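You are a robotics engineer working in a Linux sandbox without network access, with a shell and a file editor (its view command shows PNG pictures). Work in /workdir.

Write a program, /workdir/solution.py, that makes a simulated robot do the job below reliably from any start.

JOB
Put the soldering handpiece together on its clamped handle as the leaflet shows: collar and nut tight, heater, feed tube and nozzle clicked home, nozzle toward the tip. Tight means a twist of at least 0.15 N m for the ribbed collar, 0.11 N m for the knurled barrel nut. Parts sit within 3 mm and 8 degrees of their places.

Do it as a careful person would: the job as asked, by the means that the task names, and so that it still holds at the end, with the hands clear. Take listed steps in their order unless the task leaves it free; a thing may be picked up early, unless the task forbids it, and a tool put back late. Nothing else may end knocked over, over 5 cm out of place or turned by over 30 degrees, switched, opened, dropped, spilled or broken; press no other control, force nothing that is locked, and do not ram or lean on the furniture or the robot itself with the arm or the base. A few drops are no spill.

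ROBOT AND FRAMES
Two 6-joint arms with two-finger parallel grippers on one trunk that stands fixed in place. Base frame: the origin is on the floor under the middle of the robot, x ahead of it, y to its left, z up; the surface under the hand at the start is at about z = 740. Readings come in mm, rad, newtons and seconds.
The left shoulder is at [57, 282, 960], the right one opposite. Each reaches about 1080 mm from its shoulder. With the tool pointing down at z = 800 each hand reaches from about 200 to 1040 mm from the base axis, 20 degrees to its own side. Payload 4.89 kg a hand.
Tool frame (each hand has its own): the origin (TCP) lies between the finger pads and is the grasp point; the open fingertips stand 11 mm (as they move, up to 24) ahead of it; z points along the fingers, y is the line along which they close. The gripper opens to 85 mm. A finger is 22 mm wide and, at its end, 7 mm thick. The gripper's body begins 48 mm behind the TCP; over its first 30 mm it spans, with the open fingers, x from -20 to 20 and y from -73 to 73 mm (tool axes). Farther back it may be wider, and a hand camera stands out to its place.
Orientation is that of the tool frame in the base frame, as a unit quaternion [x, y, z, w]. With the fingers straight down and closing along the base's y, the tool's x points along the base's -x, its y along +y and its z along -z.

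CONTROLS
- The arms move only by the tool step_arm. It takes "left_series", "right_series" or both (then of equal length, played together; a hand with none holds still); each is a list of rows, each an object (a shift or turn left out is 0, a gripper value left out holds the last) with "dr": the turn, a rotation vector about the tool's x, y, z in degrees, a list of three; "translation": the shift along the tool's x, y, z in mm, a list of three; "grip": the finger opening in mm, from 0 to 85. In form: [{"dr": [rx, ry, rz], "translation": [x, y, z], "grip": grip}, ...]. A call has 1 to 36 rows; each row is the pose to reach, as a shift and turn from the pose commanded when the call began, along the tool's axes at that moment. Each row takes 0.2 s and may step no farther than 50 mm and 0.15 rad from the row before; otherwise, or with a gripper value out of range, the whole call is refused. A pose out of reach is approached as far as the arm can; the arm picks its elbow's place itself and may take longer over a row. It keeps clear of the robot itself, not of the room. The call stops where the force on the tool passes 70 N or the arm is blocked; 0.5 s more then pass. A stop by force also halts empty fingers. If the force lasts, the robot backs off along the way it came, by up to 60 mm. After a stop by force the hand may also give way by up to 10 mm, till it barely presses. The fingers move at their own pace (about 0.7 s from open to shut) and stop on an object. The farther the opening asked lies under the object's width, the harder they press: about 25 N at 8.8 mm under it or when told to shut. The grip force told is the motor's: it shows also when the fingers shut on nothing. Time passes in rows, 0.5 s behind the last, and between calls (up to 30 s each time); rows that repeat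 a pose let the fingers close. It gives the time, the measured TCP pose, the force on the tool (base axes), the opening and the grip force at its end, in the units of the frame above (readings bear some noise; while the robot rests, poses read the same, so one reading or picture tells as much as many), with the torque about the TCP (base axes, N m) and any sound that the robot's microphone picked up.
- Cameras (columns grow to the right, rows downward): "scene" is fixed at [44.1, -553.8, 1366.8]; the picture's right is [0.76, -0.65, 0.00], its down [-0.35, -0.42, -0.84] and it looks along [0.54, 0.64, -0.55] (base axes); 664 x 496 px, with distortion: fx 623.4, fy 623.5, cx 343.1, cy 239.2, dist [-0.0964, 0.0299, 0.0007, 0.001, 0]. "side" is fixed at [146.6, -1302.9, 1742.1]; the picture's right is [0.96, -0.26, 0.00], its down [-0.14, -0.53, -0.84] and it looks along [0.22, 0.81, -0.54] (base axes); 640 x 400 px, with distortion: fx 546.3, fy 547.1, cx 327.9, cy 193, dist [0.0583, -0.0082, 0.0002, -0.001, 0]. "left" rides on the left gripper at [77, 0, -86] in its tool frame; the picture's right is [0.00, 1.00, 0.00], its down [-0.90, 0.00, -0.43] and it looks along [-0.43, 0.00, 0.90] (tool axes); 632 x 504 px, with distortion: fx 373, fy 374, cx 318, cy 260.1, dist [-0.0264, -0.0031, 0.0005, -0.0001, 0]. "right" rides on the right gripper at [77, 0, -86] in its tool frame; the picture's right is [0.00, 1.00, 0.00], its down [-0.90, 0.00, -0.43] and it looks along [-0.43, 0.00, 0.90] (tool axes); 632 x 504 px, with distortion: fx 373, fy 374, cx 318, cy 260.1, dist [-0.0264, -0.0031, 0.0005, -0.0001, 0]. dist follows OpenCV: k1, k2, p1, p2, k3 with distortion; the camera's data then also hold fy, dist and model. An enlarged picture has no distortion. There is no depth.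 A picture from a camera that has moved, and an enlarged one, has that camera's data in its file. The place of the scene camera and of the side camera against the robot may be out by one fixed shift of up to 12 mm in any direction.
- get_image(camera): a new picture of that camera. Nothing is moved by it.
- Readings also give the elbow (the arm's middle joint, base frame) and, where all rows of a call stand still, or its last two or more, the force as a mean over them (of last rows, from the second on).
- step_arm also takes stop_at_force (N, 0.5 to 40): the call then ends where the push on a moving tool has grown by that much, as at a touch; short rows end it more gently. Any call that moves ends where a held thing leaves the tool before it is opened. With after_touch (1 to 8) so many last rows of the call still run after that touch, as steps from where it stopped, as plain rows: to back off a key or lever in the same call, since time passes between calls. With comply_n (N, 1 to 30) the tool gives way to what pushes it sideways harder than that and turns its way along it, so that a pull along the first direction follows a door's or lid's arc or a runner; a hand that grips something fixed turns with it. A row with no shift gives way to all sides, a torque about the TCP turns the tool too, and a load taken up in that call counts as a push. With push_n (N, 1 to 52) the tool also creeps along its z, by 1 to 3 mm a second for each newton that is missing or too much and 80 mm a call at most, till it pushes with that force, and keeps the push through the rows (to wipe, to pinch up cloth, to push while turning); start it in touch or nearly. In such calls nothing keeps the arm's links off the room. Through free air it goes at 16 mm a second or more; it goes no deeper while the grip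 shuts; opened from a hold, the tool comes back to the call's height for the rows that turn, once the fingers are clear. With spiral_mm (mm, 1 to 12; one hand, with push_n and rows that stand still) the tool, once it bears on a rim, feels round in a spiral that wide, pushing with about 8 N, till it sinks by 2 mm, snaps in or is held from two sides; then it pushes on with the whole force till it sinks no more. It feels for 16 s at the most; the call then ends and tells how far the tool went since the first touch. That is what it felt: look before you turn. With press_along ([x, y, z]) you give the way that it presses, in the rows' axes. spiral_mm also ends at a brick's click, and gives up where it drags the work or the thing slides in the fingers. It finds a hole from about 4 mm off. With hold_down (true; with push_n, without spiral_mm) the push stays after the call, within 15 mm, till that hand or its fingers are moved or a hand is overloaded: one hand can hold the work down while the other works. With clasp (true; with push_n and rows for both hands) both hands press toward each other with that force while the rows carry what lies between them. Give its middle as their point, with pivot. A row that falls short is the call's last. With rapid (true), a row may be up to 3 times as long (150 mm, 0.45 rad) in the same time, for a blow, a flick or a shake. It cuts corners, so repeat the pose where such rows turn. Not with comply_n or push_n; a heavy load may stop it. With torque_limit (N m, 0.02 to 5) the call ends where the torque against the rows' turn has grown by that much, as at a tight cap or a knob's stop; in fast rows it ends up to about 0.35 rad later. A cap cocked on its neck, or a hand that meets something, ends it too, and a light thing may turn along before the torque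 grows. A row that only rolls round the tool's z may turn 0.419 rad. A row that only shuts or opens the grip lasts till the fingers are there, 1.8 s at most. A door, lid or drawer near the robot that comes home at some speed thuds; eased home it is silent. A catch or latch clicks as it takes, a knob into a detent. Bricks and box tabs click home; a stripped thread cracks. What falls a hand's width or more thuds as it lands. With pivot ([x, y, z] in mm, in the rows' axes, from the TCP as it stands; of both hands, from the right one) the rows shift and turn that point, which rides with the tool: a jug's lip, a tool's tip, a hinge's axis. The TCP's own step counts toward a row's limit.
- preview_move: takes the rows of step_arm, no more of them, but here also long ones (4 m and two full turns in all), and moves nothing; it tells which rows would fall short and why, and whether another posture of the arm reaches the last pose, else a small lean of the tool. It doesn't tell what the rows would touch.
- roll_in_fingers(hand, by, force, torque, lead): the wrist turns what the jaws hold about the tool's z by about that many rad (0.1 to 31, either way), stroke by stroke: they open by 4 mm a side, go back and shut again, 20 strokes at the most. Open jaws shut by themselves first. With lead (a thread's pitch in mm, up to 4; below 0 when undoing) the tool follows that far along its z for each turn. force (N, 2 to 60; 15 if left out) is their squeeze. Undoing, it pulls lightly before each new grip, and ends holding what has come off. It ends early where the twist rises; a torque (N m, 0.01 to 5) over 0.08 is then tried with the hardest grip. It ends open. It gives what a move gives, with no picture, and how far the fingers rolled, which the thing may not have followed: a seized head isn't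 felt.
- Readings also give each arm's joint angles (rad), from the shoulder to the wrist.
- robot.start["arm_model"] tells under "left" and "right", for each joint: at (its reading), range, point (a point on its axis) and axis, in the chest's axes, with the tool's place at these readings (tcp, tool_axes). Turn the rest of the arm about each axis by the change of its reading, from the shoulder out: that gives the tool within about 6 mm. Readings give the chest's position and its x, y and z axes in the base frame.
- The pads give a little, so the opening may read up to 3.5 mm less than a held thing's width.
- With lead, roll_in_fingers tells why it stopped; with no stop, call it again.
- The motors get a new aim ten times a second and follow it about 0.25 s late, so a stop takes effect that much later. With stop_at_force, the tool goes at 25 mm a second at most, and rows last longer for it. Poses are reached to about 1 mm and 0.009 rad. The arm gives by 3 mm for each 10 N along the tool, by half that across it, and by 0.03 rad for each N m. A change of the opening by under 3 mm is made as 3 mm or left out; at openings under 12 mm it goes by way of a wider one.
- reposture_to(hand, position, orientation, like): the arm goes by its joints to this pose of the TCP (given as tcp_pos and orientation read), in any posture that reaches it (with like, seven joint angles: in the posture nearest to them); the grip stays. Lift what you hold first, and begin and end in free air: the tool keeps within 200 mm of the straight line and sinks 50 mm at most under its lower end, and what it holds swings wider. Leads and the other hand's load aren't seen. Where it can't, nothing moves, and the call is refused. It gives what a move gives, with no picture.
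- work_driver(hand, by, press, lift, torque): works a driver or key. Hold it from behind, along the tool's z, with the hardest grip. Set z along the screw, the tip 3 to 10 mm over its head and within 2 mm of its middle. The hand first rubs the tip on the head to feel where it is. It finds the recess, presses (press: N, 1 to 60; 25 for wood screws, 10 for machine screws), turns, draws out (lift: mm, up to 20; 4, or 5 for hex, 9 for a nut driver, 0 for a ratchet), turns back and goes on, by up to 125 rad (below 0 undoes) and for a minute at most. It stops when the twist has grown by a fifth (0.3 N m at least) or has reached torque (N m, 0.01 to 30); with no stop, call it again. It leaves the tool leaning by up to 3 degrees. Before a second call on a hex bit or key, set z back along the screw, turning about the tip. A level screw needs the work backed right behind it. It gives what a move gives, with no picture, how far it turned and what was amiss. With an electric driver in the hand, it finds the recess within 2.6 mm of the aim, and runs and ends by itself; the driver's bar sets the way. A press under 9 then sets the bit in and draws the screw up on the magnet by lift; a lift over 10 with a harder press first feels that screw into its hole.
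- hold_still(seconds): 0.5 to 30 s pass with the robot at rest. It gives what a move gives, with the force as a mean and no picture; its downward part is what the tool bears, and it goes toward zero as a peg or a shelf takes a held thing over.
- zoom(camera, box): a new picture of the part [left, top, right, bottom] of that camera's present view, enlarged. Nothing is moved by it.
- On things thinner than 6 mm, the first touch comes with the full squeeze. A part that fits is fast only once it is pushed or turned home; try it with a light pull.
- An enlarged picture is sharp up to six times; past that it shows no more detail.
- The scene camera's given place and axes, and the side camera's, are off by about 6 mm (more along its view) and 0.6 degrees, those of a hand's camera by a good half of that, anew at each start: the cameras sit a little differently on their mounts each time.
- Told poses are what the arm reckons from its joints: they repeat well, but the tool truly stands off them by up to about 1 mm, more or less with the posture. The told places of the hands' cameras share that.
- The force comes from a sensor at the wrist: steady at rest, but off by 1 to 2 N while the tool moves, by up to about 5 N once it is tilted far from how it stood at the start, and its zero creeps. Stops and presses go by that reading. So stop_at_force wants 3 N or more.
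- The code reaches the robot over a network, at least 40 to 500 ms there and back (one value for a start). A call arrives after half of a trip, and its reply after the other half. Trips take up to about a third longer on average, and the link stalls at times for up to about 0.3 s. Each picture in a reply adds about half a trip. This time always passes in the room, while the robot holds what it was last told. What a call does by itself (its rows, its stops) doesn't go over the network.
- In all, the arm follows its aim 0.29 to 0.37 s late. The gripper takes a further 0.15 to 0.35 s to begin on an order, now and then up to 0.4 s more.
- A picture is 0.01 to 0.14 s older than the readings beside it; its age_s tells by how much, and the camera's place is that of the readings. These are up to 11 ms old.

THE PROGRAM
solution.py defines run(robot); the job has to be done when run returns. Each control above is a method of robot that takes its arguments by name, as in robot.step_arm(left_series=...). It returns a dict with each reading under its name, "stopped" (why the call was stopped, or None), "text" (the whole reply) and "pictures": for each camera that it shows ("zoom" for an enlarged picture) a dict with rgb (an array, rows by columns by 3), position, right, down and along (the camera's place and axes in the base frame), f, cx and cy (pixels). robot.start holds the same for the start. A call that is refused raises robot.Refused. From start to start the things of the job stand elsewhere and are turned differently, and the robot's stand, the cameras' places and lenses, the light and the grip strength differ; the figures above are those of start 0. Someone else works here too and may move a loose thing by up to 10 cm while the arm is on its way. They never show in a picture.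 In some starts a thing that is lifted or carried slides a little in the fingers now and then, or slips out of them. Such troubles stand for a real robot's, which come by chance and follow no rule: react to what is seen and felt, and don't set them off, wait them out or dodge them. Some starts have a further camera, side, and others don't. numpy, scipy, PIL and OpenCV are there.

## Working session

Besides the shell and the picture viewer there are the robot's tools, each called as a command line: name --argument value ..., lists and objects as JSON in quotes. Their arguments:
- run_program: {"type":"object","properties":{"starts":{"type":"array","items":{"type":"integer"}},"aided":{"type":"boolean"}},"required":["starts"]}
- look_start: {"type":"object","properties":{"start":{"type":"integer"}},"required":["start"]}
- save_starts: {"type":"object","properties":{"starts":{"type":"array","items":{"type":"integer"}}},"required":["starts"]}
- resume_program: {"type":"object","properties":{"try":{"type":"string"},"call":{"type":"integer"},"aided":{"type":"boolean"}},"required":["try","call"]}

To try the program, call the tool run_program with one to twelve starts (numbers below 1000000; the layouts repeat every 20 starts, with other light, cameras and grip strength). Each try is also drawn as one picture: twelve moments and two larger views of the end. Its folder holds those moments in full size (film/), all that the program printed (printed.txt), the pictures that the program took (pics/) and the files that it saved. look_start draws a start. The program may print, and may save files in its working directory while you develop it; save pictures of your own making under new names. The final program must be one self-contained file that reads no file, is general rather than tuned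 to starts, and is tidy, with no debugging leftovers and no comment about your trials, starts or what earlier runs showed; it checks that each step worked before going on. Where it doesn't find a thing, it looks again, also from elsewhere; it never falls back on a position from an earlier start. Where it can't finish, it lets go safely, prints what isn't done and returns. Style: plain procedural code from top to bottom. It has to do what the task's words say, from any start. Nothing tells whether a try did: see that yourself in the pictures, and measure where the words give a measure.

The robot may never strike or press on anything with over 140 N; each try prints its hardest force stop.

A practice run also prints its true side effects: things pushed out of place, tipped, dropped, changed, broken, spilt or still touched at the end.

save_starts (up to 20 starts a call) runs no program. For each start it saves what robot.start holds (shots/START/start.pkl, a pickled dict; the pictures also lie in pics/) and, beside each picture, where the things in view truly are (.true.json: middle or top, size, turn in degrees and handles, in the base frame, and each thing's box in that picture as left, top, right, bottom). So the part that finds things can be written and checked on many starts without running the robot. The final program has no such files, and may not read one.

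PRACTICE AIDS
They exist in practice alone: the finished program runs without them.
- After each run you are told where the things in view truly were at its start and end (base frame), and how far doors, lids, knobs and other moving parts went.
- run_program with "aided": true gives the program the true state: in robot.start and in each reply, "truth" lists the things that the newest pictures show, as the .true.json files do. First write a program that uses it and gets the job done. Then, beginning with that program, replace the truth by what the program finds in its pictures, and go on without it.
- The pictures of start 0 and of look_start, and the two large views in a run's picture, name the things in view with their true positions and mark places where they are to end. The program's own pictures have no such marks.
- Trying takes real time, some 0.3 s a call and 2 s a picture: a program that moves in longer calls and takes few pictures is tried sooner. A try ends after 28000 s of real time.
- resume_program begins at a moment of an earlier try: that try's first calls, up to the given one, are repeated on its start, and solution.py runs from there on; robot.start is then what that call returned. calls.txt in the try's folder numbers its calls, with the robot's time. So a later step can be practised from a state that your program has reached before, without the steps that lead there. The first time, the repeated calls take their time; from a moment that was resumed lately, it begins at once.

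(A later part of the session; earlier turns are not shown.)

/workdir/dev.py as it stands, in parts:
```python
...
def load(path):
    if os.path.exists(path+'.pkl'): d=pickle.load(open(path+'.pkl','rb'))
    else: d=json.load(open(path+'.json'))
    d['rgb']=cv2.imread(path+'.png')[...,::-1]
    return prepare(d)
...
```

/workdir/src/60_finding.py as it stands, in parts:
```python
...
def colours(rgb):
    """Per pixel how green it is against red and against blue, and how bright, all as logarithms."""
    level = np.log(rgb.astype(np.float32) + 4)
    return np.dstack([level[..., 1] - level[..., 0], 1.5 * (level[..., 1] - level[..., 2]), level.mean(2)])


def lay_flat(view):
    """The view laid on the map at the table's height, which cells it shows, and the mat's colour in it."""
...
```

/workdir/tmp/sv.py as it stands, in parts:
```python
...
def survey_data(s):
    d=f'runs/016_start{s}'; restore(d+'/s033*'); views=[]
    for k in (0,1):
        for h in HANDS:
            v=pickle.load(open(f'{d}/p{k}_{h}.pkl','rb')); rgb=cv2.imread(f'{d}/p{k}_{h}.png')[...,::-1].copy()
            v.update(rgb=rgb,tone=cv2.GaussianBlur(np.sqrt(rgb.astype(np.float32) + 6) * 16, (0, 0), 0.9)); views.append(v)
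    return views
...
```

```bash
cd /workdir; cat src/65_survey.py src/70_handling.py; for f in tmp/x2.py tmp/x3.py tmp/x4.py; do echo "#### $f"; cat $f; done
```

```text
def footprint(name, T, above=-1e3):
    mask, points = np.zeros(MAP_SIZE, bool), apply(T, skin(name))
    mask[cells(points[points[:, 2] > job['table'] + above])] = True
    return mask


def map_bench(views):
    """Notes how high the bench stands under the loose things; gives the cells where a small thing shows."""
    bare, pale = np.zeros((2, *MAP_SIZE), bool)
    shown, odd = np.zeros((2, *MAP_SIZE), int)
    for view in views:
        flat, view['seen'], mat = lay_flat(view)
        tint = colours(flat) - mat
        green = np.hypot(tint[..., 0], tint[..., 1]) < 0.2
        stands_out = np.linalg.norm(colours(flat) - colours(cv2.medianBlur(flat, 45)), axis=2) > 0.16
        bare |= view['seen'] & green
        pale |= view['seen'] & ~green & (tint[..., 2] > 0)
        shown += view['seen']
        odd += view['seen'] & grown(grown(view['seen'] & stands_out, 10), -6)
    bare = max(patches(grown(bare, -1), 1), key=np.count_nonzero)
    bare = grown(bare, 1)
    clamp = grown(footprint('handle', job['things']['handle']), 1)
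    ground, wide = np.where(clamp, PLATE, 0).astype(np.float32), np.zeros(MAP_SIZE, bool)
    for patch in patches(grown(~bare & ~grown(clamp, 4), -15), 1):
        patch = grown(patch, 15)
        if patch.sum() > 40000 or not shown[patch].all():
            wide |= grown(patch, 8) & ~bare
        elif patch.sum() > 2500:
            corners = cv2.boxPoints(cv2.minAreaRect(cv2.findNonZero(np.uint8(patch))))
            cv2.fillConvexPoly(ground, corners.round().astype(np.int32), PLATE)
    # Wide things count as 40 mm high; from a wide pale one, as a leaflet, a steep slope rises away from the robot.
    ground[wide], sheets = 40, np.zeros(MAP_SIZE, np.uint8)
    for patch in patches(grown(wide & pale, 2), 3000):
        if grown(patch, -22).any():
            cv2.fillConvexPoly(sheets, cv2.convexHull(cv2.findNonZero(np.uint8(patch))), 1)
    slope = np.minimum(2.0 * np.cumsum(np.maximum.accumulate(sheets, axis=0), axis=0), 270)
    job['ground'] = job['table'] + np.where(slope > 0, slope + 5, ground).astype(np.float32)
    job['sides'] = MAP_CORNER[1] + np.flatnonzero(bare.sum(0) > 40)[[0, -1]]
    jaws = grown(footprint('handle', job['things']['handle'], 12), 3)
    return (odd >= np.maximum(1, np.minimum(shown, 0.5 * shown + 0.9))) & ~grown(wide, 9) & ~jaws


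def brassy(view, name, T):
    """How far the yellowest of a part's place in a view is from grey."""
    uv = pixels(view, apply(inv(view['eye']) @ T, skin(name)[::7]))
    tint = colours(sample(view['rgb'], uv[None]))[0]
    return np.percentile(tint[:, 1] / 1.5 - tint[:, 0], 85)


def guesses(views, name, rests, spots):
    """The few frames at which a part's outline lies best on the edges in two of the views."""
    places = np.argwhere(spots[::2, ::2]) * 2
    tiles = np.unique(places // 70, axis=0, return_inverse=True)[1].ravel()
    found = []
    for tile in (places[tiles == k] for k in range(tiles.max() + 1)):
        points = np.column_stack([tile + MAP_CORNER, job['ground'][tuple(tile.T)]])
        mine = [view for view in views if view['seen'][tuple(tile.T)].any()]
        for tilt, spin in rests:
            for yaw in [0] if tilt % 180 == 0 and not PARTS[name].get('keyed') else range(0, 360, 15):
                T = turn('z', yaw) @ lying(name, tilt, spin)
                scores = np.sort([np.zeros(len(tile))] + [sweep(view, name, T, points, 3) * view['seen'][tuple(tile.T)]
                                                          for view in mine], axis=0)[-2:].sum(0)
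                found.append((scores.max(), frame(points[scores.argmax()]) @ T))
    best = []
    for score, T in sorted(found, key=lambda f: -f[0]):
        if len(best) < 5 and sum(np.linalg.norm(apply(T - U, middle(name))) < 12 for _, U in best) < 2:
            best.append((score, T))
    return best


def check(views, name, T):
    """Fits a guess at a loose part in all views that show it; gives its agreement in the best two, and its frame."""
    centre = frame(apply(T, middle(name)))
    views = [view for view in views if view['seen'][cells(centre[None, :3, 3])][0]]
    upright = abs(T[2, 2]) > 0.98
    across = np.cross((0, 0, 1), T[:3, 2])

    def posed(x):
        return centre @ nudge([*x[:3], 0, 0, x[3]]) @ nudge([0, 0, 0, *(x[4] * across)]) @ inv(centre) @ T

    sights = [(view, BODIES[name], lambda x, k=k, view=view: shift(*x[5 + 2 * k:7 + 2 * k]) @ inv(view['eye']) @ posed(x),
               in_view(view, [name])) for k, view in enumerate(views)]
    spread = [2, 2, 1 if upright else 3, 0.01 if upright and not PARTS[name].get('keyed') else 6, 4] + [0.7] * 2 * len(views)
    x, scores = locate(sights, np.zeros(len(spread)), spread, 3)
    print('      ', name, centre[:3, 3], np.array(scores), x[:5], np.array([brassy(view, name, posed(x)) for view in views]))  #D
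    return sum(sorted(scores)[-2:]) / 2, posed(x)


# ---------------------------------------------------------------- taking and fitting parts

def resting(T, x):
    """A frame moved over the table and turned about the vertical."""
    return frame(T[:3, 3] + (x[0], x[1], 0)) @ turn('z', x[2]) @ frame(R=T[:3, :3])


def confirm(name, hand, reach):
    """Looks again at a loose part; gives how far it was from where it was thought, or None if it is gone."""
    at = job['things'][name]
    view = look(hand, apply(at, middle(name)), max(55, 2.4 * middle(name)[2]))
    sight = (view, BODIES[name], lambda x: inv(view['eye']) @ resting(at, x), in_view(view, [name]))
    symmetric = not PARTS[name].get('keyed') and abs(at[2, 2]) > 0.98
    x, (score,) = locate([sight], np.zeros(3), (6, 6, 0.01 if symmetric else 5), reach)
    show_sights('pick', [sight], x); print('confirm', name, score, x)  #D
    if score < 0.35:
        return None
    job['things'][name] = resting(at, x)
    return math.hypot(x[0], x[1])


def take(name, way):
    """Picks a part up; gives its frame in the tool's."""
    hand, width = way['hand'], PARTS[name]['hold'][2]
    park(other(hand))
    at = job['things'][name] = way['start']
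    rise = apply(at, skin(name))[:, 2].max() + 12 - apply(at @ way['grasp'], gripper_skin(13))[:, 2].min()
    travel(hand, shift(z=rise) @ at @ way['grasp'], grip=way['open_to_take'])
    if confirm(name, hand, 10) is None:
        raise Trouble(f'the {name} is not where it was')
    at = job['things'][name]
    move(hand, shift(z=rise) @ at @ way['grasp'])
    if feel(hand, (0, 0, -rise), 6, pace=5):
        raise Trouble(f'the fingers met something beside the {name}')
    held = inv(tool(hand)) @ at
    if not width - 4 < set_fingers(hand, 0) < width + 2:
        raise Trouble(f'the fingers missed the {name}')
    job['held'] = (name, hand)
    del job['things'][name]
    move(hand, shift(z=20) @ job['aim'][hand], pace=8)
    return shift(y=-apply(held, (0, 0, np.mean(PARTS[name]['hold'][:2])))[1]) @ held


def watch(hand, point, worker, maps):
    """Brings the other hand's camera to where it sees a point from the side of the working tool."""
    ahead, theirs = facing(hand, point), heading(point - camera(other(hand), worker)[:3, 3])
    choices = []
    for azimuth in ahead + np.arange(-50, 51, 10):
        T = viewpoint(hand, point, azimuth, 18, 270)
        cost = posture(maps, hand, T, worker)
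        if cost is not None and clearance(maps, T, 71):
            apart = abs(wrap(2 * (azimuth - theirs))) / 2
            choices.append((cost + ((apart - 55) / 15) ** 2 + ((azimuth - ahead) / 40) ** 2, T))
    if not choices:
        raise Trouble('there is no room to look from the side')
    T = min(choices, key=lambda c: c[0])[1]
    back = frame(-90 * T[:3, 2]) @ T
    move(hand, at_height(back, job['aim'][hand][2, 3]), back, T, grip=85)


def gauge(name, hand, held, onto, mouth, reach):
    """Measures the held part and the one that takes it in both cameras; gives their frames."""
    guide = job['things'][onto] @ frame(mouth)
    spot = guide[:3, 3] + (0, 0, 4)
    own, side = look(hand, spot, 55), look(other(hand), spot, 60)
    part = own['tool'] @ held
    sights = []
    for view, share in ((own, 0), (side, 1)):
        into = inv(view['eye'])
        fingers = [(own['fingers'], into @ own['tool'])]
        sights += [(view, BODIES[name], lambda x, into=into, share=share: into @ frame(share * x[12:]) @ part @ nudge(x[:6]),
                    fingers + in_view(view)),
                   (view, BODIES[onto], lambda x, into=into, share=share:
                    into @ frame(share * x[12:]) @ guide @ nudge(x[6:12]) @ inv(frame(mouth)),
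                    fingers + [(BODIES[name], into @ part)] + in_view(view, [onto]))]
    spin = [3 if PARTS.get(n, {}).get('keyed') else 0.01 for n in (name, onto)]
    x, scores = locate(sights, np.zeros(15), (2, 2, 2, 2, 2, spin[0], 1.5, 1.5, 1, 0.5, 0.5, spin[1], 1.5, 1.5, 1.5), reach)
    show_sights('gauge', sights, x); print('gauge', name, np.array(scores), x)  #D
    return part @ nudge(x[:6]), guide @ nudge(x[6:12]), own['tool'], scores


def align(name, hand, held, goal, onto, mouth, within):
    """Brings the held part in line just over a mouth; gives its frame in the tool's."""
    tries = 0
    for k in range(6):
        part, guide, seen_tool, scores = gauge(name, hand, held, onto, mouth, 6 if k == 0 else 2.5)
        held = inv(seen_tool) @ part
        wanted = frame(guide[:3, 3] + (0, 0, 4), goal[:3, :3])
        if not PARTS[name].get('keyed'):
            wanted = wanted @ turn('z', rotvec(inv(wanted) @ part)[2])
        off, askew = (part - wanted)[:3, 3], rotvec(inv(wanted) @ part)
        print('align', name, 'off', off, 'askew', askew)  #D
        if math.hypot(*off[:2]) < within + 0.05 * k and np.abs(askew[:2]).max() < 0.7 and abs(askew[2]) < 1.5:
            break
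        tries = 1 if math.hypot(*off[:2]) > 1.4 or np.abs(askew).max() > 2 else tries + 1
        error = inv(part) @ wanted
        aim = part @ nudge(np.r_[error[:3, 3], rotvec(error)] / tries) @ inv(part) @ job['aim'][hand]
        move(hand, shift(1.5, 1.5, 2) @ aim, aim)
    return held


def height_over_seat(name, T):
    return T[2, 3] - (job['things']['handle'] @ PARTS[name]['seat'])[2, 3]


def examine(name, hand, expected):
    """Looks at a part on the handle; gives its frame there, measured against the handle, and the agreement."""
    H = job['things']['handle']
    top = apply(expected, 2 * middle(name))
    view = look(hand, (top + apply(H, (0, 0, 100))) / 2, top[2] - H[2, 3] - 75)
    into, hiders = inv(view['eye']), in_view(view, [name, 'handle'])
    base = (view, HANDLE, lambda x: into @ frame(x) @ H, hiders + [(BODIES[name], into @ expected)])
    x, _ = locate([base], np.zeros(3), (1.5, 1.5, 1.5), 4)
    trued = into @ frame(x)
    sight = (view, BODIES[name], lambda y: trued @ expected @ nudge(y), in_view(dict(view, eye=inv(trued)), [name]))
    y, (score,) = locate([sight], np.zeros(6), (0.4, 0.4, 6, 1, 1, 3 if PARTS[name].get('keyed') else 0.01), 8)
    show('exam', view, [(HANDLE, base[2](x), base[3]), (BODIES[name], sight[2](y), sight[3])]); print('examine', name, score, x, y)  #D
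    return expected @ nudge(y), score
#### tmp/x2.py


TRUE = {'heater': 'ceramic heater', 'bracket': 'feed bracket', 'collar': 'ribbed collar', 'spacer': 'brass spacer', 'tip': 'soldering tip',
        'barrel': 'steel barrel', 'nut': 'knurled barrel nut', 'tube': 'feed tube', 'nozzle': 'bent nozzle'}

def aided_start(robot):
    take_stock(robot)
    truth = {t['name']: t for t in robot.start['truth']}
    job['table'] = 740.0
    job['ground'] = np.full(MAP_SIZE, 740, np.float32)
    c = truth['ceramic heater']['centre']
    job['things'] = {'handle': shift(c[0] - 50 + 2, c[1] - 210 - 2, 741)}
    Hs = []
    for hand in HANDS:
        park(other(hand))
        Hs.append(calibrate(hand))
        job['things']['handle'] = Hs[-1]
    H = job['things']['handle'] = frame((Hs[0][:3, 3] + Hs[1][:3, 3]) / 2, Hs[1][:3, :3])
    job['table'] = H[2, 3]
    for n, tn in TRUE.items():
        t = truth[tn]
        T = frame(t['centre']) @ turn('z', t['yaw'] if n == 'bracket' else 0) @ frame(-middle(n))
        if n == 'bracket': T = T @ shift(-11.5)
        if n == 'nozzle': T = shift(t['centre'][0] + 9, t['centre'][1], 748) @ turn('z', 180)
        if n == 'collar': T = frame(t['centre']) @ turn('z', 34) @ turn('y', 110) @ shift(z=-16)
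        else: T[2, 3] = t['foot_top_z'][0] + H[2, 3] - 740
        job['things'][n] = T
    snap('calibrated')

def lower(name, way, held, maps):
    hand, H = way['hand'], job['things']['handle']
    for k, (onto, mouth, within) in enumerate(PARTS[name]['mouths']):
        spot = apply(job['things'][onto], mouth) + (0, 0, 5)
        hover = frame(spot, way['goal'][:3, :3]) @ inv(held)
        if k == 0:
            travel(hand, shift(z=4) @ hover, below=45)
        else:
            feel(hand, (0, 0, hover[2, 3] - job['aim'][hand][2, 3]), 4, 4)
        watch(other(hand), spot, hover, maps)
        held = align(name, hand, held, way['goal'], onto, mouth, within)
    snap('aligned_' + name)
    r = feel(hand, (0, 0, -12), 4, 1)
    if not r:
        r = feel(hand, (0, 0, -height_over_seat(name, tool(hand) @ held) - 4), 4, 2)
    print('depth', name, r, height_over_seat(name, tool(hand) @ held))
    return held

def do(name):
    H = job['things']['handle']
    maps = relief(name)
    seat = H @ PARTS[name]['seat'] @ shift(z=PARTS[name].get('thread', 0))
    t = time.process_time()
    way = plan_fitting(name, job['things'][name], maps)
    if not way:
        way = plan_staging(name, job['things'][name], maps)
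        hand = way['hand']
        held = take(name, way)
        travel(hand, shift(z=8) @ way['goal'] @ inv(held), below=20)
        feel(hand, (0, 0, -11), 3, 1)
        job['things'][name] = way['goal']
        set_fingers(hand, way['open_to_leave'])
        move(hand, shift(z=40) @ job['aim'][hand])
        confirm(name, hand, 10)
        snap('staged')
        way = plan_fitting(name, job['things'][name], maps)
    print(name, way['hand'], way['cost'], 'slant', slant(way['start'] @ way['grasp']), slant(way['goal'] @ way['grasp']), inv(way['grasp'])[:3, 3], way['open_to_take'], way['open_to_leave'], time.process_time() - t)
    hand = way['hand']
    held = take(name, way)
    held = lower(name, way, held, maps)
    if PARTS[name].get('clicks'):
        feel(hand, (0, 0, -12), 25, 0.5)
        print('depth', height_over_seat(name, tool(hand) @ held))
    expected = at_height(way['goal'], (tool(hand) @ held)[2, 3])
    set_fingers(hand, way['open_to_leave'])
    move(hand, at_height(job['aim'][hand], H[2, 3] + 275))
    T, score = examine(name, other(hand), expected)
    print('over seat', name, height_over_seat(name, T))
    job['things'][name] = at_height(seat, T[2, 3])
    snap('placed_' + name)
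    return hand

def run(robot):
    aided_start(robot)
    for name in ('heater', 'bracket', 'collar'):
        hand = do(name)
    H = job['things']['handle']
    T = stance(apply(H, (0, 0, 128 + fingertip(25))), facing(hand, H[:3, 3]))
    travel(hand, shift(z=50) @ T, grip=36)
    feel(hand, (0, 0, -50), 5, 4)
    snap('toscrew')
    for k in range(4):
        r = act('roll_in_fingers', hand=hand, by=12.56, torque=0.2, lead=0.5)
        print(r['text'])
        resume_aim(hand)
        P, score = examine('collar', other(hand), job['things']['collar'])
        print('over seat', height_over_seat('collar', P))
        job['things']['collar'] = at_height(job['things']['collar'], P[2, 3])
        move(hand, T)
#### tmp/x3.py


TRUE = {'heater': 'ceramic heater', 'bracket': 'feed bracket', 'collar': 'ribbed collar', 'spacer': 'brass spacer', 'tip': 'soldering tip',
        'barrel': 'steel barrel', 'nut': 'knurled barrel nut', 'tube': 'feed tube', 'nozzle': 'bent nozzle'}

def aided_start(robot):
    take_stock(robot)
    truth = {t['name']: t for t in robot.start['truth']}
    job['table'] = 740.0
    job['ground'] = np.full(MAP_SIZE, 740, np.float32)
    c = truth['ceramic heater']['centre']
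    job['things'] = {'handle': shift(c[0] - 50 + 2, c[1] - 210 - 2, 741)}
    Hs = []
    for hand in HANDS:
        park(other(hand))
        Hs.append(calibrate(hand))
        job['things']['handle'] = Hs[-1]
    H = job['things']['handle'] = frame((Hs[0][:3, 3] + Hs[1][:3, 3]) / 2, Hs[1][:3, :3])
    job['table'] = H[2, 3]
    for n, tn in TRUE.items():
        t = truth[tn]
        T = frame(t['centre']) @ turn('z', t['yaw'] if n == 'bracket' else 0) @ frame(-middle(n))
        if n == 'bracket': T = T @ shift(-11.5)
        if n == 'nozzle': T = shift(t['centre'][0] + 9, t['centre'][1], 748) @ turn('z', 180)
        if n == 'collar': T = frame(t['centre']) @ turn('z', 34) @ turn('y', 110) @ shift(z=-16)
        else: T[2, 3] = t['foot_top_z'][0] + H[2, 3] - 740
        job['things'][n] = T
    snap('calibrated')

def lower(name, way, held, maps):
    hand, H = way['hand'], job['things']['handle']
    for k, (onto, mouth, within) in enumerate(PARTS[name]['mouths']):
        spot = apply(job['things'][onto], mouth) + (0, 0, 5)
        hover = frame(spot, way['goal'][:3, :3]) @ inv(held)
        if k == 0:
            travel(hand, shift(z=4) @ hover, below=45)
        else:
            feel(hand, (0, 0, hover[2, 3] - job['aim'][hand][2, 3]), 4, 4)
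        watch(other(hand), spot, hover, maps)
        held = align(name, hand, held, way['goal'], onto, mouth, within)
    snap('aligned_' + name)
    r = feel(hand, (0, 0, -12), 4, 1)
    if not r:
        r = feel(hand, (0, 0, -height_over_seat(name, tool(hand) @ held) - 4), 4, 2)
    print('depth', name, r, height_over_seat(name, tool(hand) @ held))
    return held

def do(name):
    H = job['things']['handle']
    maps = relief(name)
    seat = H @ PARTS[name]['seat'] @ shift(z=PARTS[name].get('thread', 0))
    t = time.process_time()
    way = plan_fitting(name, job['things'][name], maps)
    if not way:
        way = plan_staging(name, job['things'][name], maps)
        hand = way['hand']
        held = take(name, way)
        travel(hand, shift(z=8) @ way['goal'] @ inv(held), below=20)
        feel(hand, (0, 0, -11), 3, 1)
        job['things'][name] = way['goal']
        set_fingers(hand, way['open_to_leave'])
        move(hand, shift(z=40) @ job['aim'][hand])
        confirm(name, hand, 10)
        snap('staged')
        way = plan_fitting(name, job['things'][name], maps)
    print(name, way['hand'], way['cost'], 'slant', slant(way['start'] @ way['grasp']), slant(way['goal'] @ way['grasp']), inv(way['grasp'])[:3, 3], way['open_to_take'], way['open_to_leave'], time.process_time() - t)
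    hand = way['hand']
    held = take(name, way)
    held = lower(name, way, held, maps)
    if PARTS[name].get('clicks'):
        feel(hand, (0, 0, -12), 25, 0.5)
        print('depth', height_over_seat(name, tool(hand) @ held))
    expected = at_height(way['goal'], (tool(hand) @ held)[2, 3])
    set_fingers(hand, way['open_to_leave'])
    move(hand, at_height(job['aim'][hand], H[2, 3] + 275))
    T, score = examine(name, other(hand), expected)
    print('over seat', name, height_over_seat(name, T))
    job['things'][name] = at_height(seat, T[2, 3])
    snap('placed_' + name)
    return hand


def screw(name, hand, low, torque):
    H = job['things']['handle']
    T = stance(apply(H, (0, 0, low + fingertip(24))), facing(hand, H[:3, 3]))
    travel(hand, shift(z=40) @ T, grip=36)
    feel(hand, (0, 0, -40), 5, 4)
    snap('toscrew')
    for k in range(4):
        r = act('roll_in_fingers', hand=hand, by=12.56, torque=torque, lead=0.1)
        resume_aim(hand)
        move(hand, T)
        if 'fingers rolled: 0.0' in r['text']: break
    print([k for k in r if not k.startswith(('left', 'right'))], r['stopped'])
    move(hand, at_height(job['aim'][hand], H[2, 3] + 275))
    P, score = examine(name, other(hand), job['things'][name])
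    print('over seat', height_over_seat(name, P))
    job['things'][name] = at_height(job['things'][name], P[2, 3])
    snap('screwed')

def run(robot):
    resume(robot)
    job['aim'] = {h: tool(h) for h in HANDS}
    job['things']['collar'] = job['things']['handle'] @ PARTS['collar']['seat']
    for name in ('spacer', 'tip', 'barrel', 'nut'):
        hand = do(name)
    screw('nut', hand, job['things']['tip'][2, 3] - job['table'] + 57 - 70, 0.165)
    for name in ('tube', 'nozzle'):
        hand = do(name)
    park('left'); park('right')
#### tmp/x4.py

def run(robot):
    take_stock(robot)
    job.update(table=740.0, things={})
    import builtins, io
    log = open('log.txt', 'w'); real = builtins.print
    globals()['print'] = lambda *a, **k: real(*a, file=log, flush=True)
    for hand in HANDS: park(hand)
    job['things']['handle'] = find_handle()
    Hs = []
    for hand in HANDS:
        park(other(hand))
        Hs.append(calibrate(hand))
        job['things']['handle'] = Hs[-1]
    H = job['things']['handle'] = frame((Hs[0][:3, 3] + Hs[1][:3, 3]) / 2, Hs[1][:3, :3])
    job['table'] = H[2, 3]
    park('right')
    snap('calibrated')
    for k, a in enumerate([(-190, 150, 0, 0), (60, 200, 90, 0)]):
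        lookouts(H[:2, 3], *a)
        for hand in HANDS:
            v = panorama(hand)
            cv2.imwrite('p%d_%s.png' % (k, hand), v['rgb'][..., ::-1])
            pickle.dump({k: x for k, x in v.items() if k not in ('rgb', 'tone')}, open('p%d_%s.pkl' % (k, hand), 'wb'))
```

```bash
cd /workdir; for f in build.py mkres.py dev.py dm.py log.sh py tmp/sv.py tmp/f4.py tmp/f5.py; do echo "#### $f"; cat $f; done
```

```text
#### build.py
import glob,sys,re
final='final' in sys.argv
extra=[a for a in sys.argv[1:] if a.endswith('.py')]
files=sorted(glob.glob('/workdir/src/[0-8]*.py'))+(extra or sorted(glob.glob('/workdir/src/9*.py')))
out=''
for f in files:
    out+=open(f).read()
if final: out=''.join(l for l in out.splitlines(True) if not l.rstrip().endswith('#D'))
open('/workdir/solution.py','w').write(out)
compile(out,'solution.py','exec'); print(len(out.splitlines()),'lines')
#### mkres.py
import sys,glob,base64,zlib
run,snap,body=sys.argv[1:4]
f=glob.glob(f'/workdir/runs/{run}*/s{snap}*.pkl')[0]
blob=base64.b64encode(zlib.compress(open(f,'rb').read(),9)).decode()
open('/workdir/tmp/_res.py','w').write(f'''

import base64, zlib
def resume(robot):
    job.update(pickle.loads(zlib.decompress(base64.b64decode("{blob}"))))
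    job.update(robot=robot, read=job.get('read', robot.start))
    if 'left_tcp_pos' in robot.start: job['read'] = robot.start
    DBG['calls'] = {int(f.split('/')[-1][1:4])}
    if 'ground' not in job: job['ground'] = np.full(MAP_SIZE, job['table'], np.float32)
'''+open(body).read())
print(f)
#### dev.py
import glob,pickle,json,os
for f in sorted(glob.glob('/workdir/src/[0-8]*.py')): exec(compile(open(f).read(),f,'exec'))
np.set_printoptions(precision=2,suppress=True,linewidth=150)
def load(path):
    if os.path.exists(path+'.pkl'): d=pickle.load(open(path+'.pkl','rb'))
    else: d=json.load(open(path+'.json'))
    d['rgb']=cv2.imread(path+'.png')[...,::-1]
    return prepare(d)
def draw(view,items,gamma=.7,up=1):
    im=(255*(view['rgb'][...,::-1]/255.)**gamma).astype(np.uint8).copy()
    if up!=1: im=cv2.resize(im,None,fx=up,fy=up,interpolation=cv2.INTER_CUBIC)
    for k,it in enumerate(items):
        body,T=it[:2]; hid=it[2] if len(it)>2 else ()
        e=outline(body,T,hid); uv,_=edge_pixels(view,e,T)
        for u in uv[in_picture(view,uv)]: cv2.circle(im,tuple(np.round(((u+.5)*up-.5)*16).astype(int)),13,[(0,0,255),(255,0,255),(0,255,255),(255,255,0)][k%4],-1,cv2.LINE_AA,4)
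    return im
def sheet(ims,out='tmp/m.png',cols=3,scale=1,rot=True):
    ims=[cv2.resize(i[::-1,::-1] if rot else i,None,fx=scale,fy=scale,interpolation=cv2.INTER_AREA) for i in ims]
    while len(ims)%cols: ims.append(ims[0]*0)
    cv2.imwrite(out,np.vstack([np.hstack(ims[i:i+cols]) for i in range(0,len(ims),cols)]))
def section(view,T,rmax,z0,z1,s=12,gamma=.6):
    "image on the plane through the body's axis that faces the camera, with mm ticks"
    e=inv(T)[:3,3]; a=math.atan2(e[1],e[0])+math.pi/2
    r,z=np.meshgrid(np.arange(-rmax,rmax,1/s),np.arange(z1,z0,-1/s))
    P=np.stack([r*math.cos(a),r*math.sin(a),z],-1)
    im=sample(view['rgb'],pixels(view,apply(T,P)))[...,::-1]
    im=(255*(im/255.)**gamma).astype(np.uint8).copy()
    for zz in range(int(z0)+1,int(z1)):
        y=int(round((z1-zz)*s)); cv2.line(im,(0,y),(14 if zz%5==0 else 6,y),(0,0,255),1)
        if zz%5==0: cv2.putText(im,str(zz),(15,y+4),0,.4,(0,0,255),1)
    return im
def restore(path):
    job.update(pickle.load(open(glob.glob(path)[0],'rb')))
    if 'ground' not in job: job['ground']=np.full(MAP_SIZE,job['table'],np.float32)
def loadv(run,n):
    "view number n of a run (matched to its picture by the camera data)"
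    d=glob.glob(f'/workdir/runs/{run}*')[0] if '/' not in run else run
    m=pickle.load(open(f'{d}/v{n:03d}.pkl','rb'))
    fs=[f for f in sorted(glob.glob(f'{d}/pics/*.json')) if 'true' not in f]
    hit=[f for f in fs for j in [json.load(open(f))] if np.allclose(j['position'],m['told'][:3,3],atol=.02) and abs(j['f']-m['f'])<.02 and np.allclose([j['cx'],j['cy']],m['centre'],atol=.02)]
    v=load(hit[0][:-5]); v['fingers']=gripper(85)[:7]; v.update(m); v['n']=n; return v
#### dm.py
import sys,cv2,glob,numpy as np,argparse
a=argparse.ArgumentParser(); a.add_argument('dir'); a.add_argument('pats',nargs='*',default=['*']); a.add_argument('-c',type=int,default=4); a.add_argument('-s',type=float,default=.7); a.add_argument('-o',default='tmp/m.png'); a.add_argument('-k',type=int,default=0);a.add_argument('-m',type=int,default=24)
a=a.parse_args()
d=glob.glob(f'runs/{a.dir}*')[0] if not a.dir.startswith('runs') else a.dir
fs=sorted({f for p in a.pats for f in glob.glob(f'{d}/d{p}.jpg')+glob.glob(f'{d}/pics/{p}_*.png')*(p[0].isdigit() and '*' not in p)},key=lambda f:f.split('/')[-1].lstrip('d'))[a.k:a.k+a.m]
ims=[]
for f in fs:
    im=cv2.imread(f)[::-1,::-1]
    if f.endswith('png'): im=(255*(im/255.)**.7).astype(np.uint8)
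    im=cv2.resize(im,(int(632*a.s),int(504*a.s)),interpolation=cv2.INTER_AREA)
    cv2.putText(im,f.split('/')[-1][:-4],(5,18),0,0.55,(0,0,0),4);cv2.putText(im,f.split('/')[-1][:-4],(5,18),0,0.55,(0,255,255),1); ims.append(im)
while len(ims)%a.c: ims.append(ims[0]*0)
cv2.imwrite(a.o,np.vstack([np.hstack(ims[i:i+a.c]) for i in range(0,len(ims),a.c)])); print(len(fs))
#### log.sh
#!/bin/bash
cat /workdir/runs/$1*/printed.txt | sed 's/: the force on the tool changed.*//; s/_series//; s/step_arm //' | cut -c1-${2:-220}
#### py
#!/bin/bash
cd /workdir; PYTHONPATH=$PYTHONPATH:/workdir exec python3 "$@"
#### tmp/sv.py
from dev import *
import dev,time
TRUE = {'heater': 'ceramic heater', 'bracket': 'feed bracket', 'collar': 'ribbed collar', 'spacer': 'brass spacer', 'tip': 'soldering tip',
        'barrel': 'steel barrel', 'nut': 'knurled barrel nut', 'tube': 'feed tube', 'nozzle': 'bent nozzle'}
STARTS=(20,23,24,25,26,28,31,32,34,35,36)
def survey_data(s):
    d=f'runs/016_start{s}'; restore(d+'/s033*'); views=[]
    for k in (0,1):
        for h in HANDS:
            v=pickle.load(open(f'{d}/p{k}_{h}.pkl','rb')); rgb=cv2.imread(f'{d}/p{k}_{h}.png')[...,::-1].copy()
            v.update(rgb=rgb,tone=cv2.GaussianBlur(np.sqrt(rgb.astype(np.float32) + 6) * 16, (0, 0), 0.9)); views.append(v)
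    return views
def truth(s):
    th={}
    for f in glob.glob(f'shots/{s%20}/pics/*.true.json'):
        for t in json.load(open(f))['things']: th[t['name']]=t
    return {n:th[t] for n,t in TRUE.items() if t in th}
#### tmp/f4.py
from tmp.sv import *
ims=[]
for s in (32,28,25,31,26,34):
    views=survey_data(s); t=time.time()
    spots=map_bench(views); print(s,time.time()-t,spots.sum(),job['sides'])
    g=job['ground']-job['table']
    im=np.dstack([np.clip(np.sqrt(g)*15,0,255)]*3).astype(np.uint8); im[spots,2]=255
    for n,t in truth(s).items(): cv2.circle(im,(int(t['centre'][1]+600),int(t['centre'][0]-200)),3,(0,255,0),-1)
    ims.append(im[:750,100:][::-1,::-1])
cv2.imwrite('tmp/m.png',cv2.resize(np.vstack([np.hstack(ims[i:i+2]) for i in (0,2,4)]),None,fx=.75,fy=.75,interpolation=cv2.INTER_AREA))
#### tmp/f5.py
from tmp.sv import *
import sys
for s in map(int,sys.argv[1:]):
    views=survey_data(s); t=time.time()
    spots=map_bench(views); print(s,time.time()-t,spots.sum(),job['sides'])
    tr=truth(s)
    for n in PARTS:
        t=time.time(); g=guesses(views,n,PARTS[n]['rests'][:1],spots); t1=time.time()
        c=[check(views,n,T) for _,T in g]
        print('  %-8s %.1fs %.1fs'%(n,t1-t,time.time()-t1),' | '.join('%.2f %.2f d=%.0f'%(sc,f,np.linalg.norm(apply(T,middle(n))[:2]-tr[n]['centre'][:2])) for (sc,_),(f,T) in zip(g,c)))
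```

```bash
cd /workdir; ./py tmp/f4.py; ls runs/016_start20 | head -50; python3 -c "
import json,glob
f=glob.glob('shots/0/pics/*scene*.true.json')[0]
for t in json.load(open(f))['things']: print(t)
"
```

```text
32 5.686250448226929 27538 [-502  584]
28 4.7298972606658936 27282 [-397  599]
25 4.404581785202026 27526 [-495  584]
31 4.3119237422943115 25429 [-450  599]
26 4.166516065597534 31579 [-491  587]
34 4.683620452880859 28888 [-494  590]
calls.txt
d010_cal.jpg
d012_cal.jpg
d013_cal.jpg
d015_cal.jpg
d017_cal.jpg
d019_cal.jpg
d023_cal.jpg
d025_cal.jpg
d026_cal.jpg
d028_cal.jpg
d030_cal.jpg
d032_cal.jpg
film
film.png
log.txt
p0_left.pkl
p0_left.png
p0_right.pkl
p0_right.png
p1_left.pkl
p1_left.png
p1_right.pkl
p1_right.png
pics
printed.txt
s033_calibrated.pkl
solution.py
v005.pkl
v006.pkl
v010.pkl
v012.pkl
v013.pkl
v015.pkl
v017.pkl
v019.pkl
v023.pkl
v025.pkl
v026.pkl
v028.pkl
v030.pkl
v032.pkl
v045.pkl
v055.pkl
v067.pkl
v077.pkl
{'name': 'feed bracket', 'centre': [477.0, -17.0, 744.0], 'size': [46.0, 23.0, 8.0], 'yaw': 106.0, 'tilt': 0, 'foot_top_z': [740.0, 748.0], 'box': [315, 324, 342, 343]}
{'name': 'brass spacer', 'centre': [559.0, -130.0, 747.0], 'size': [9.0, 9.0, 15.0], 'yaw': -82.0, 'tilt': 0, 'foot_top_z': [740.0, 755.0], 'box': [419, 340, 426, 352]}
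{'name': 'soldering tip', 'centre': [550.0, 240.0, 776.0], 'size': [9.0, 9.0, 57.0], 'yaw': 90.0, 'tilt': 0, 'foot_top_z': [748.0, 805.0], 'box': [265, 213, 272, 242]}
{'name': 'steel barrel', 'centre': [590.0, 185.0, 773.0], 'size': [15.0, 15.0, 50.0], 'yaw': -31.0, 'tilt': 0, 'foot_top_z': [748.0, 798.0], 'box': [301, 220, 310, 248]}
{'name': 'ceramic heater', 'centre': [610.0, 240.0, 787.0], 'size': [10.0, 10.0, 78.0], 'yaw': -90.0, 'tilt': 0, 'foot_top_z': [748.0, 826.0], 'box': [293, 192, 299, 226]}
{'name': 'ribbed collar', 'centre': [633.0, -17.0, 753.0], 'size': [25.0, 25.0, 32.0], 'yaw': -8.0, 'tilt': 110, 'foot_top_z': [733.0, 773.0], 'box': [392, 276, 415, 295]}
{'name': 'knurled barrel nut', 'centre': [418.0, -128.0, 747.0], 'size': [23.0, 23.0, 15.0], 'yaw': -124.0, 'tilt': 0, 'foot_top_z': [740.0, 755.0], 'box': [339, 383, 356, 404]}
{'name': 'feed tube', 'centre': [625.0, -100.0, 780.0], 'size': [10.0, 10.0, 64.0], 'yaw': -90.0, 'tilt': 0, 'foot_top_z': [748.0, 812.0], 'box': [435, 282, 445, 314]}
{'name': 'bent nozzle', 'centre': [616.0, -160.0, 772.0], 'size': [27.0, 10.0, 49.0], 'yaw': 0.0, 'tilt': 0, 'foot_top_z': [748.0, 797.0], 'box': [462, 317, 473, 339]}
{'name': 'orange-banded potentiometer', 'centre': [529.0, -313.0, 761.0], 'size': [24.0, 50.0, 32.0], 'yaw': -90.0, 'tilt': 0, 'foot_top_z': [745.0, 778.0], 'box': [500, 406, 532, 441]}
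{'name': 'orange-sleeved lead', 'centre': [637.0, -313.0, 760.0], 'corners': [[554.0, -313.0, 776.0], [554.0, -313.0, 776.0], [719.0, -317.0, 745.0], [719.0, -317.0, 745.0]], 'top_z': 777.0, 'box': [530, 365, 597, 407]}
{'name': 'blue-banded potentiometer', 'centre': [529.0, -359.0, 761.0], 'size': [24.0, 50.0, 32.0], 'yaw': -90.0, 'tilt': 0, 'foot_top_z': [745.0, 778.0], 'box': [531, 428, 563, 466]}
{'name': 'blue-sleeved lead', 'centre': [637.0, -359.0, 760.0], 'corners': [[554.0, -359.0, 776.0], [554.0, -359.0, 776.0], [719.0, -354.0, 745.0], [719.0, -354.0, 745.0]], 'top_z': 777.0, 'box': [561, 379, 621, 430]}
{'name': 'purple-banded potentiometer', 'centre': [529.0, -405.0, 761.0], 'size': [24.0, 50.0, 32.0], 'yaw': -90.0, 'tilt': 0, 'foot_top_z': [745.0, 778.0], 'box': [564, 451, 597, 491]}
{'name': 'purple-sleeved lead', 'centre': [637.0, -405.0, 760.0], 'corners': [[554.0, -405.0, 776.0], [554.0, -405.0, 776.0], [719.0, -408.0, 745.0], [719.0, -408.0, 745.0]], 'top_z': 777.0, 'box': [595, 402, 657, 453]}
{'name': 'three-way plug', 'centre': [740.0, -317.0, 745.0], 'size': [15.0, 10.0, 25.0], 'yaw': -90.0, 'tilt': 90, 'foot_top_z': [740.0, 751.0], 'box': [594, 351, 613, 368]}
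```

View /workdir/tmp/m.png

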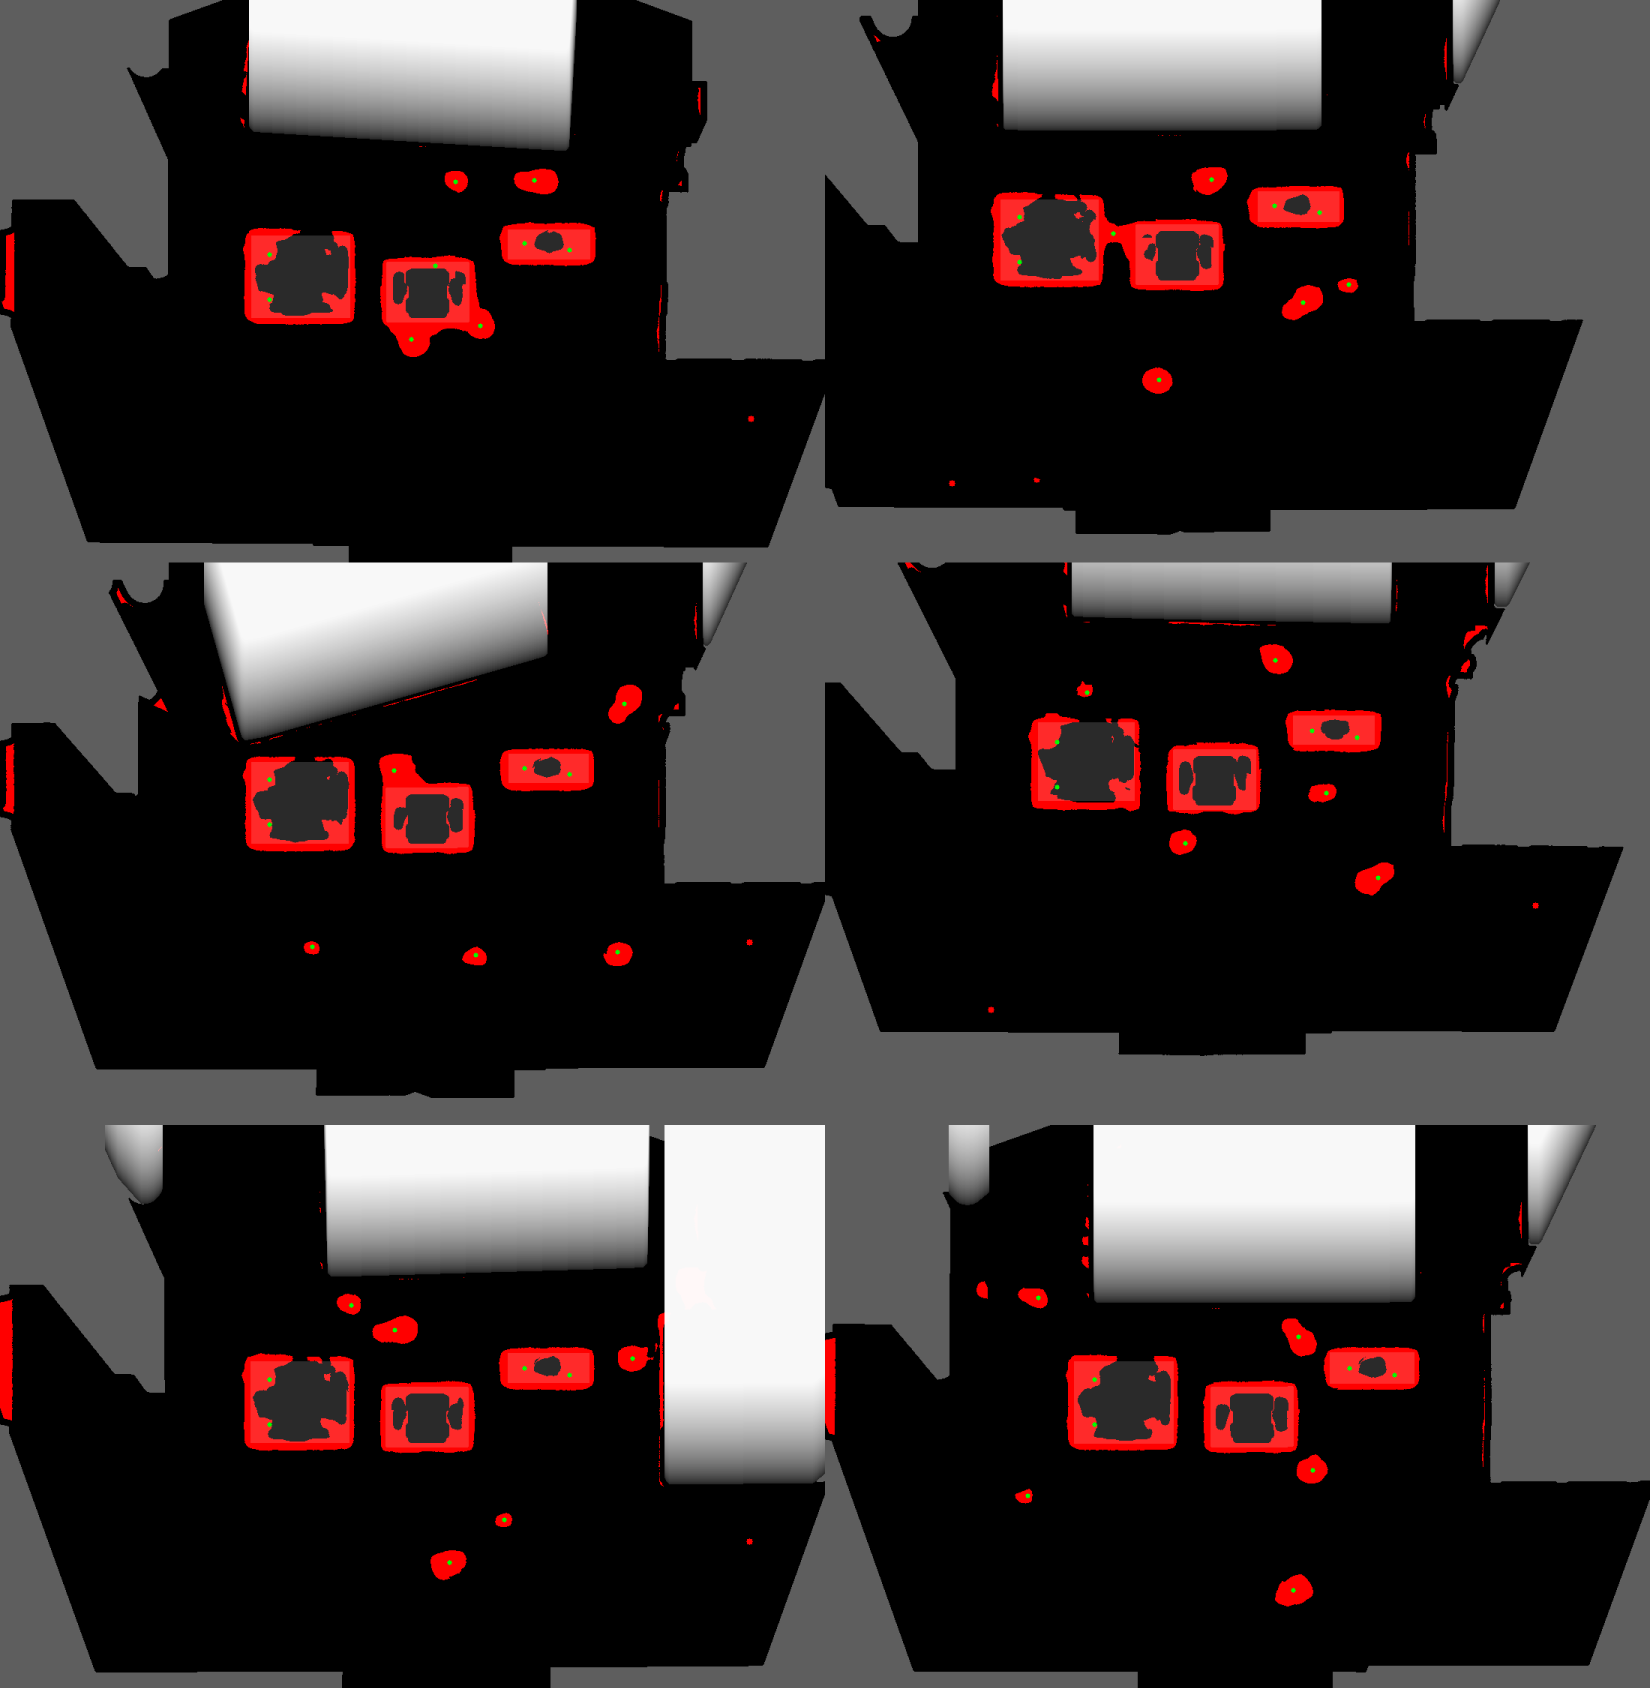

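View /workdir/start0/pics/000_scene.png

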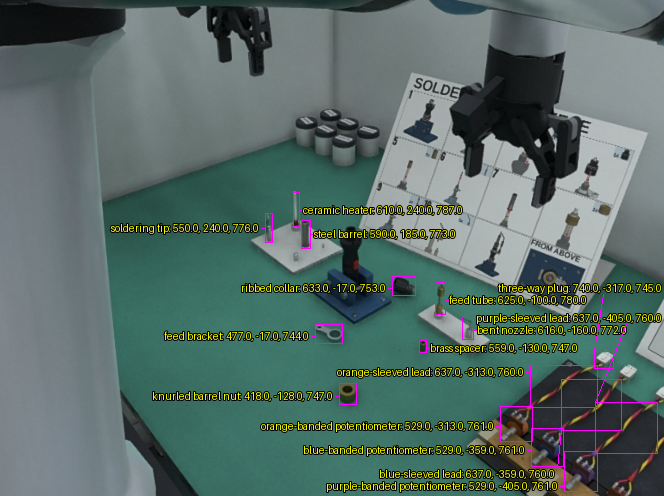

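```bash
cd /workdir; cat > tmp/f6.py <<'EOF'
from tmp.sv import *
import sys
ims=[]
for s in (26,20):
    views=survey_data(s)
    for v in views:
        flat,seen,mat=lay_flat(v)
        im=(255*(flat[...,::-1]/255.)**.7).astype(np.uint8)*seen[...,None]
        ims.append(im[:800][::-1,::-1])
        if s==26:
            t=colours(flat)-mat
            print('mat',mat,[ (tuple(p),t[p[0]-200,p[1]+600]) for p in [(560,-300),(540,-330),(620,-330),(850,0),(580,300)] if seen[p[0]-200,p[1]+600]])
cv2.imwrite('tmp/m.png',cv2.resize(np.vstack([np.hstack(ims[i:i+2]) for i in (0,2)]),None,fx=.7,fy=.7,interpolation=cv2.INTER_AREA))
EOF
./py tmp/f6.py
```

```text
mat [0.51 0.28 4.39] [((850, 0), array([-0.53, -0.16,  0.73], dtype=float32)), ((580, 300), array([0.  , 0.01, 0.16], dtype=float32))]
mat [0.53 0.25 4.47] [((560, -300), array([-0.49, -0.25, -0.46], dtype=float32)), ((540, -330), array([-1.18,  1.31, -0.67], dtype=float32)), ((850, 0), array([-0.52, -0.16,  0.66], dtype=float32)), ((580, 300), array([0.02, 0.03, 0.03], dtype=float32))]
mat [0.51 0.28 4.4 ] [((560, -300), array([-0.08,  0.01, -1.47], dtype=float32)), ((540, -330), array([-0.52, -0.26, -0.14], dtype=float32)), ((620, -330), array([-0.54, -0.26, -0.22], dtype=float32)), ((580, 300), array([-0.04, -0.01,  0.01], dtype=float32))]
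mat [0.52 0.25 4.62] [((560, -300), array([-0.52, -0.27, -0.13], dtype=float32)), ((850, 0), array([-0.53, -0.16,  0.42], dtype=float32)), ((580, 300), array([ 0.05,  0.02, -0.22], dtype=float32))]
```

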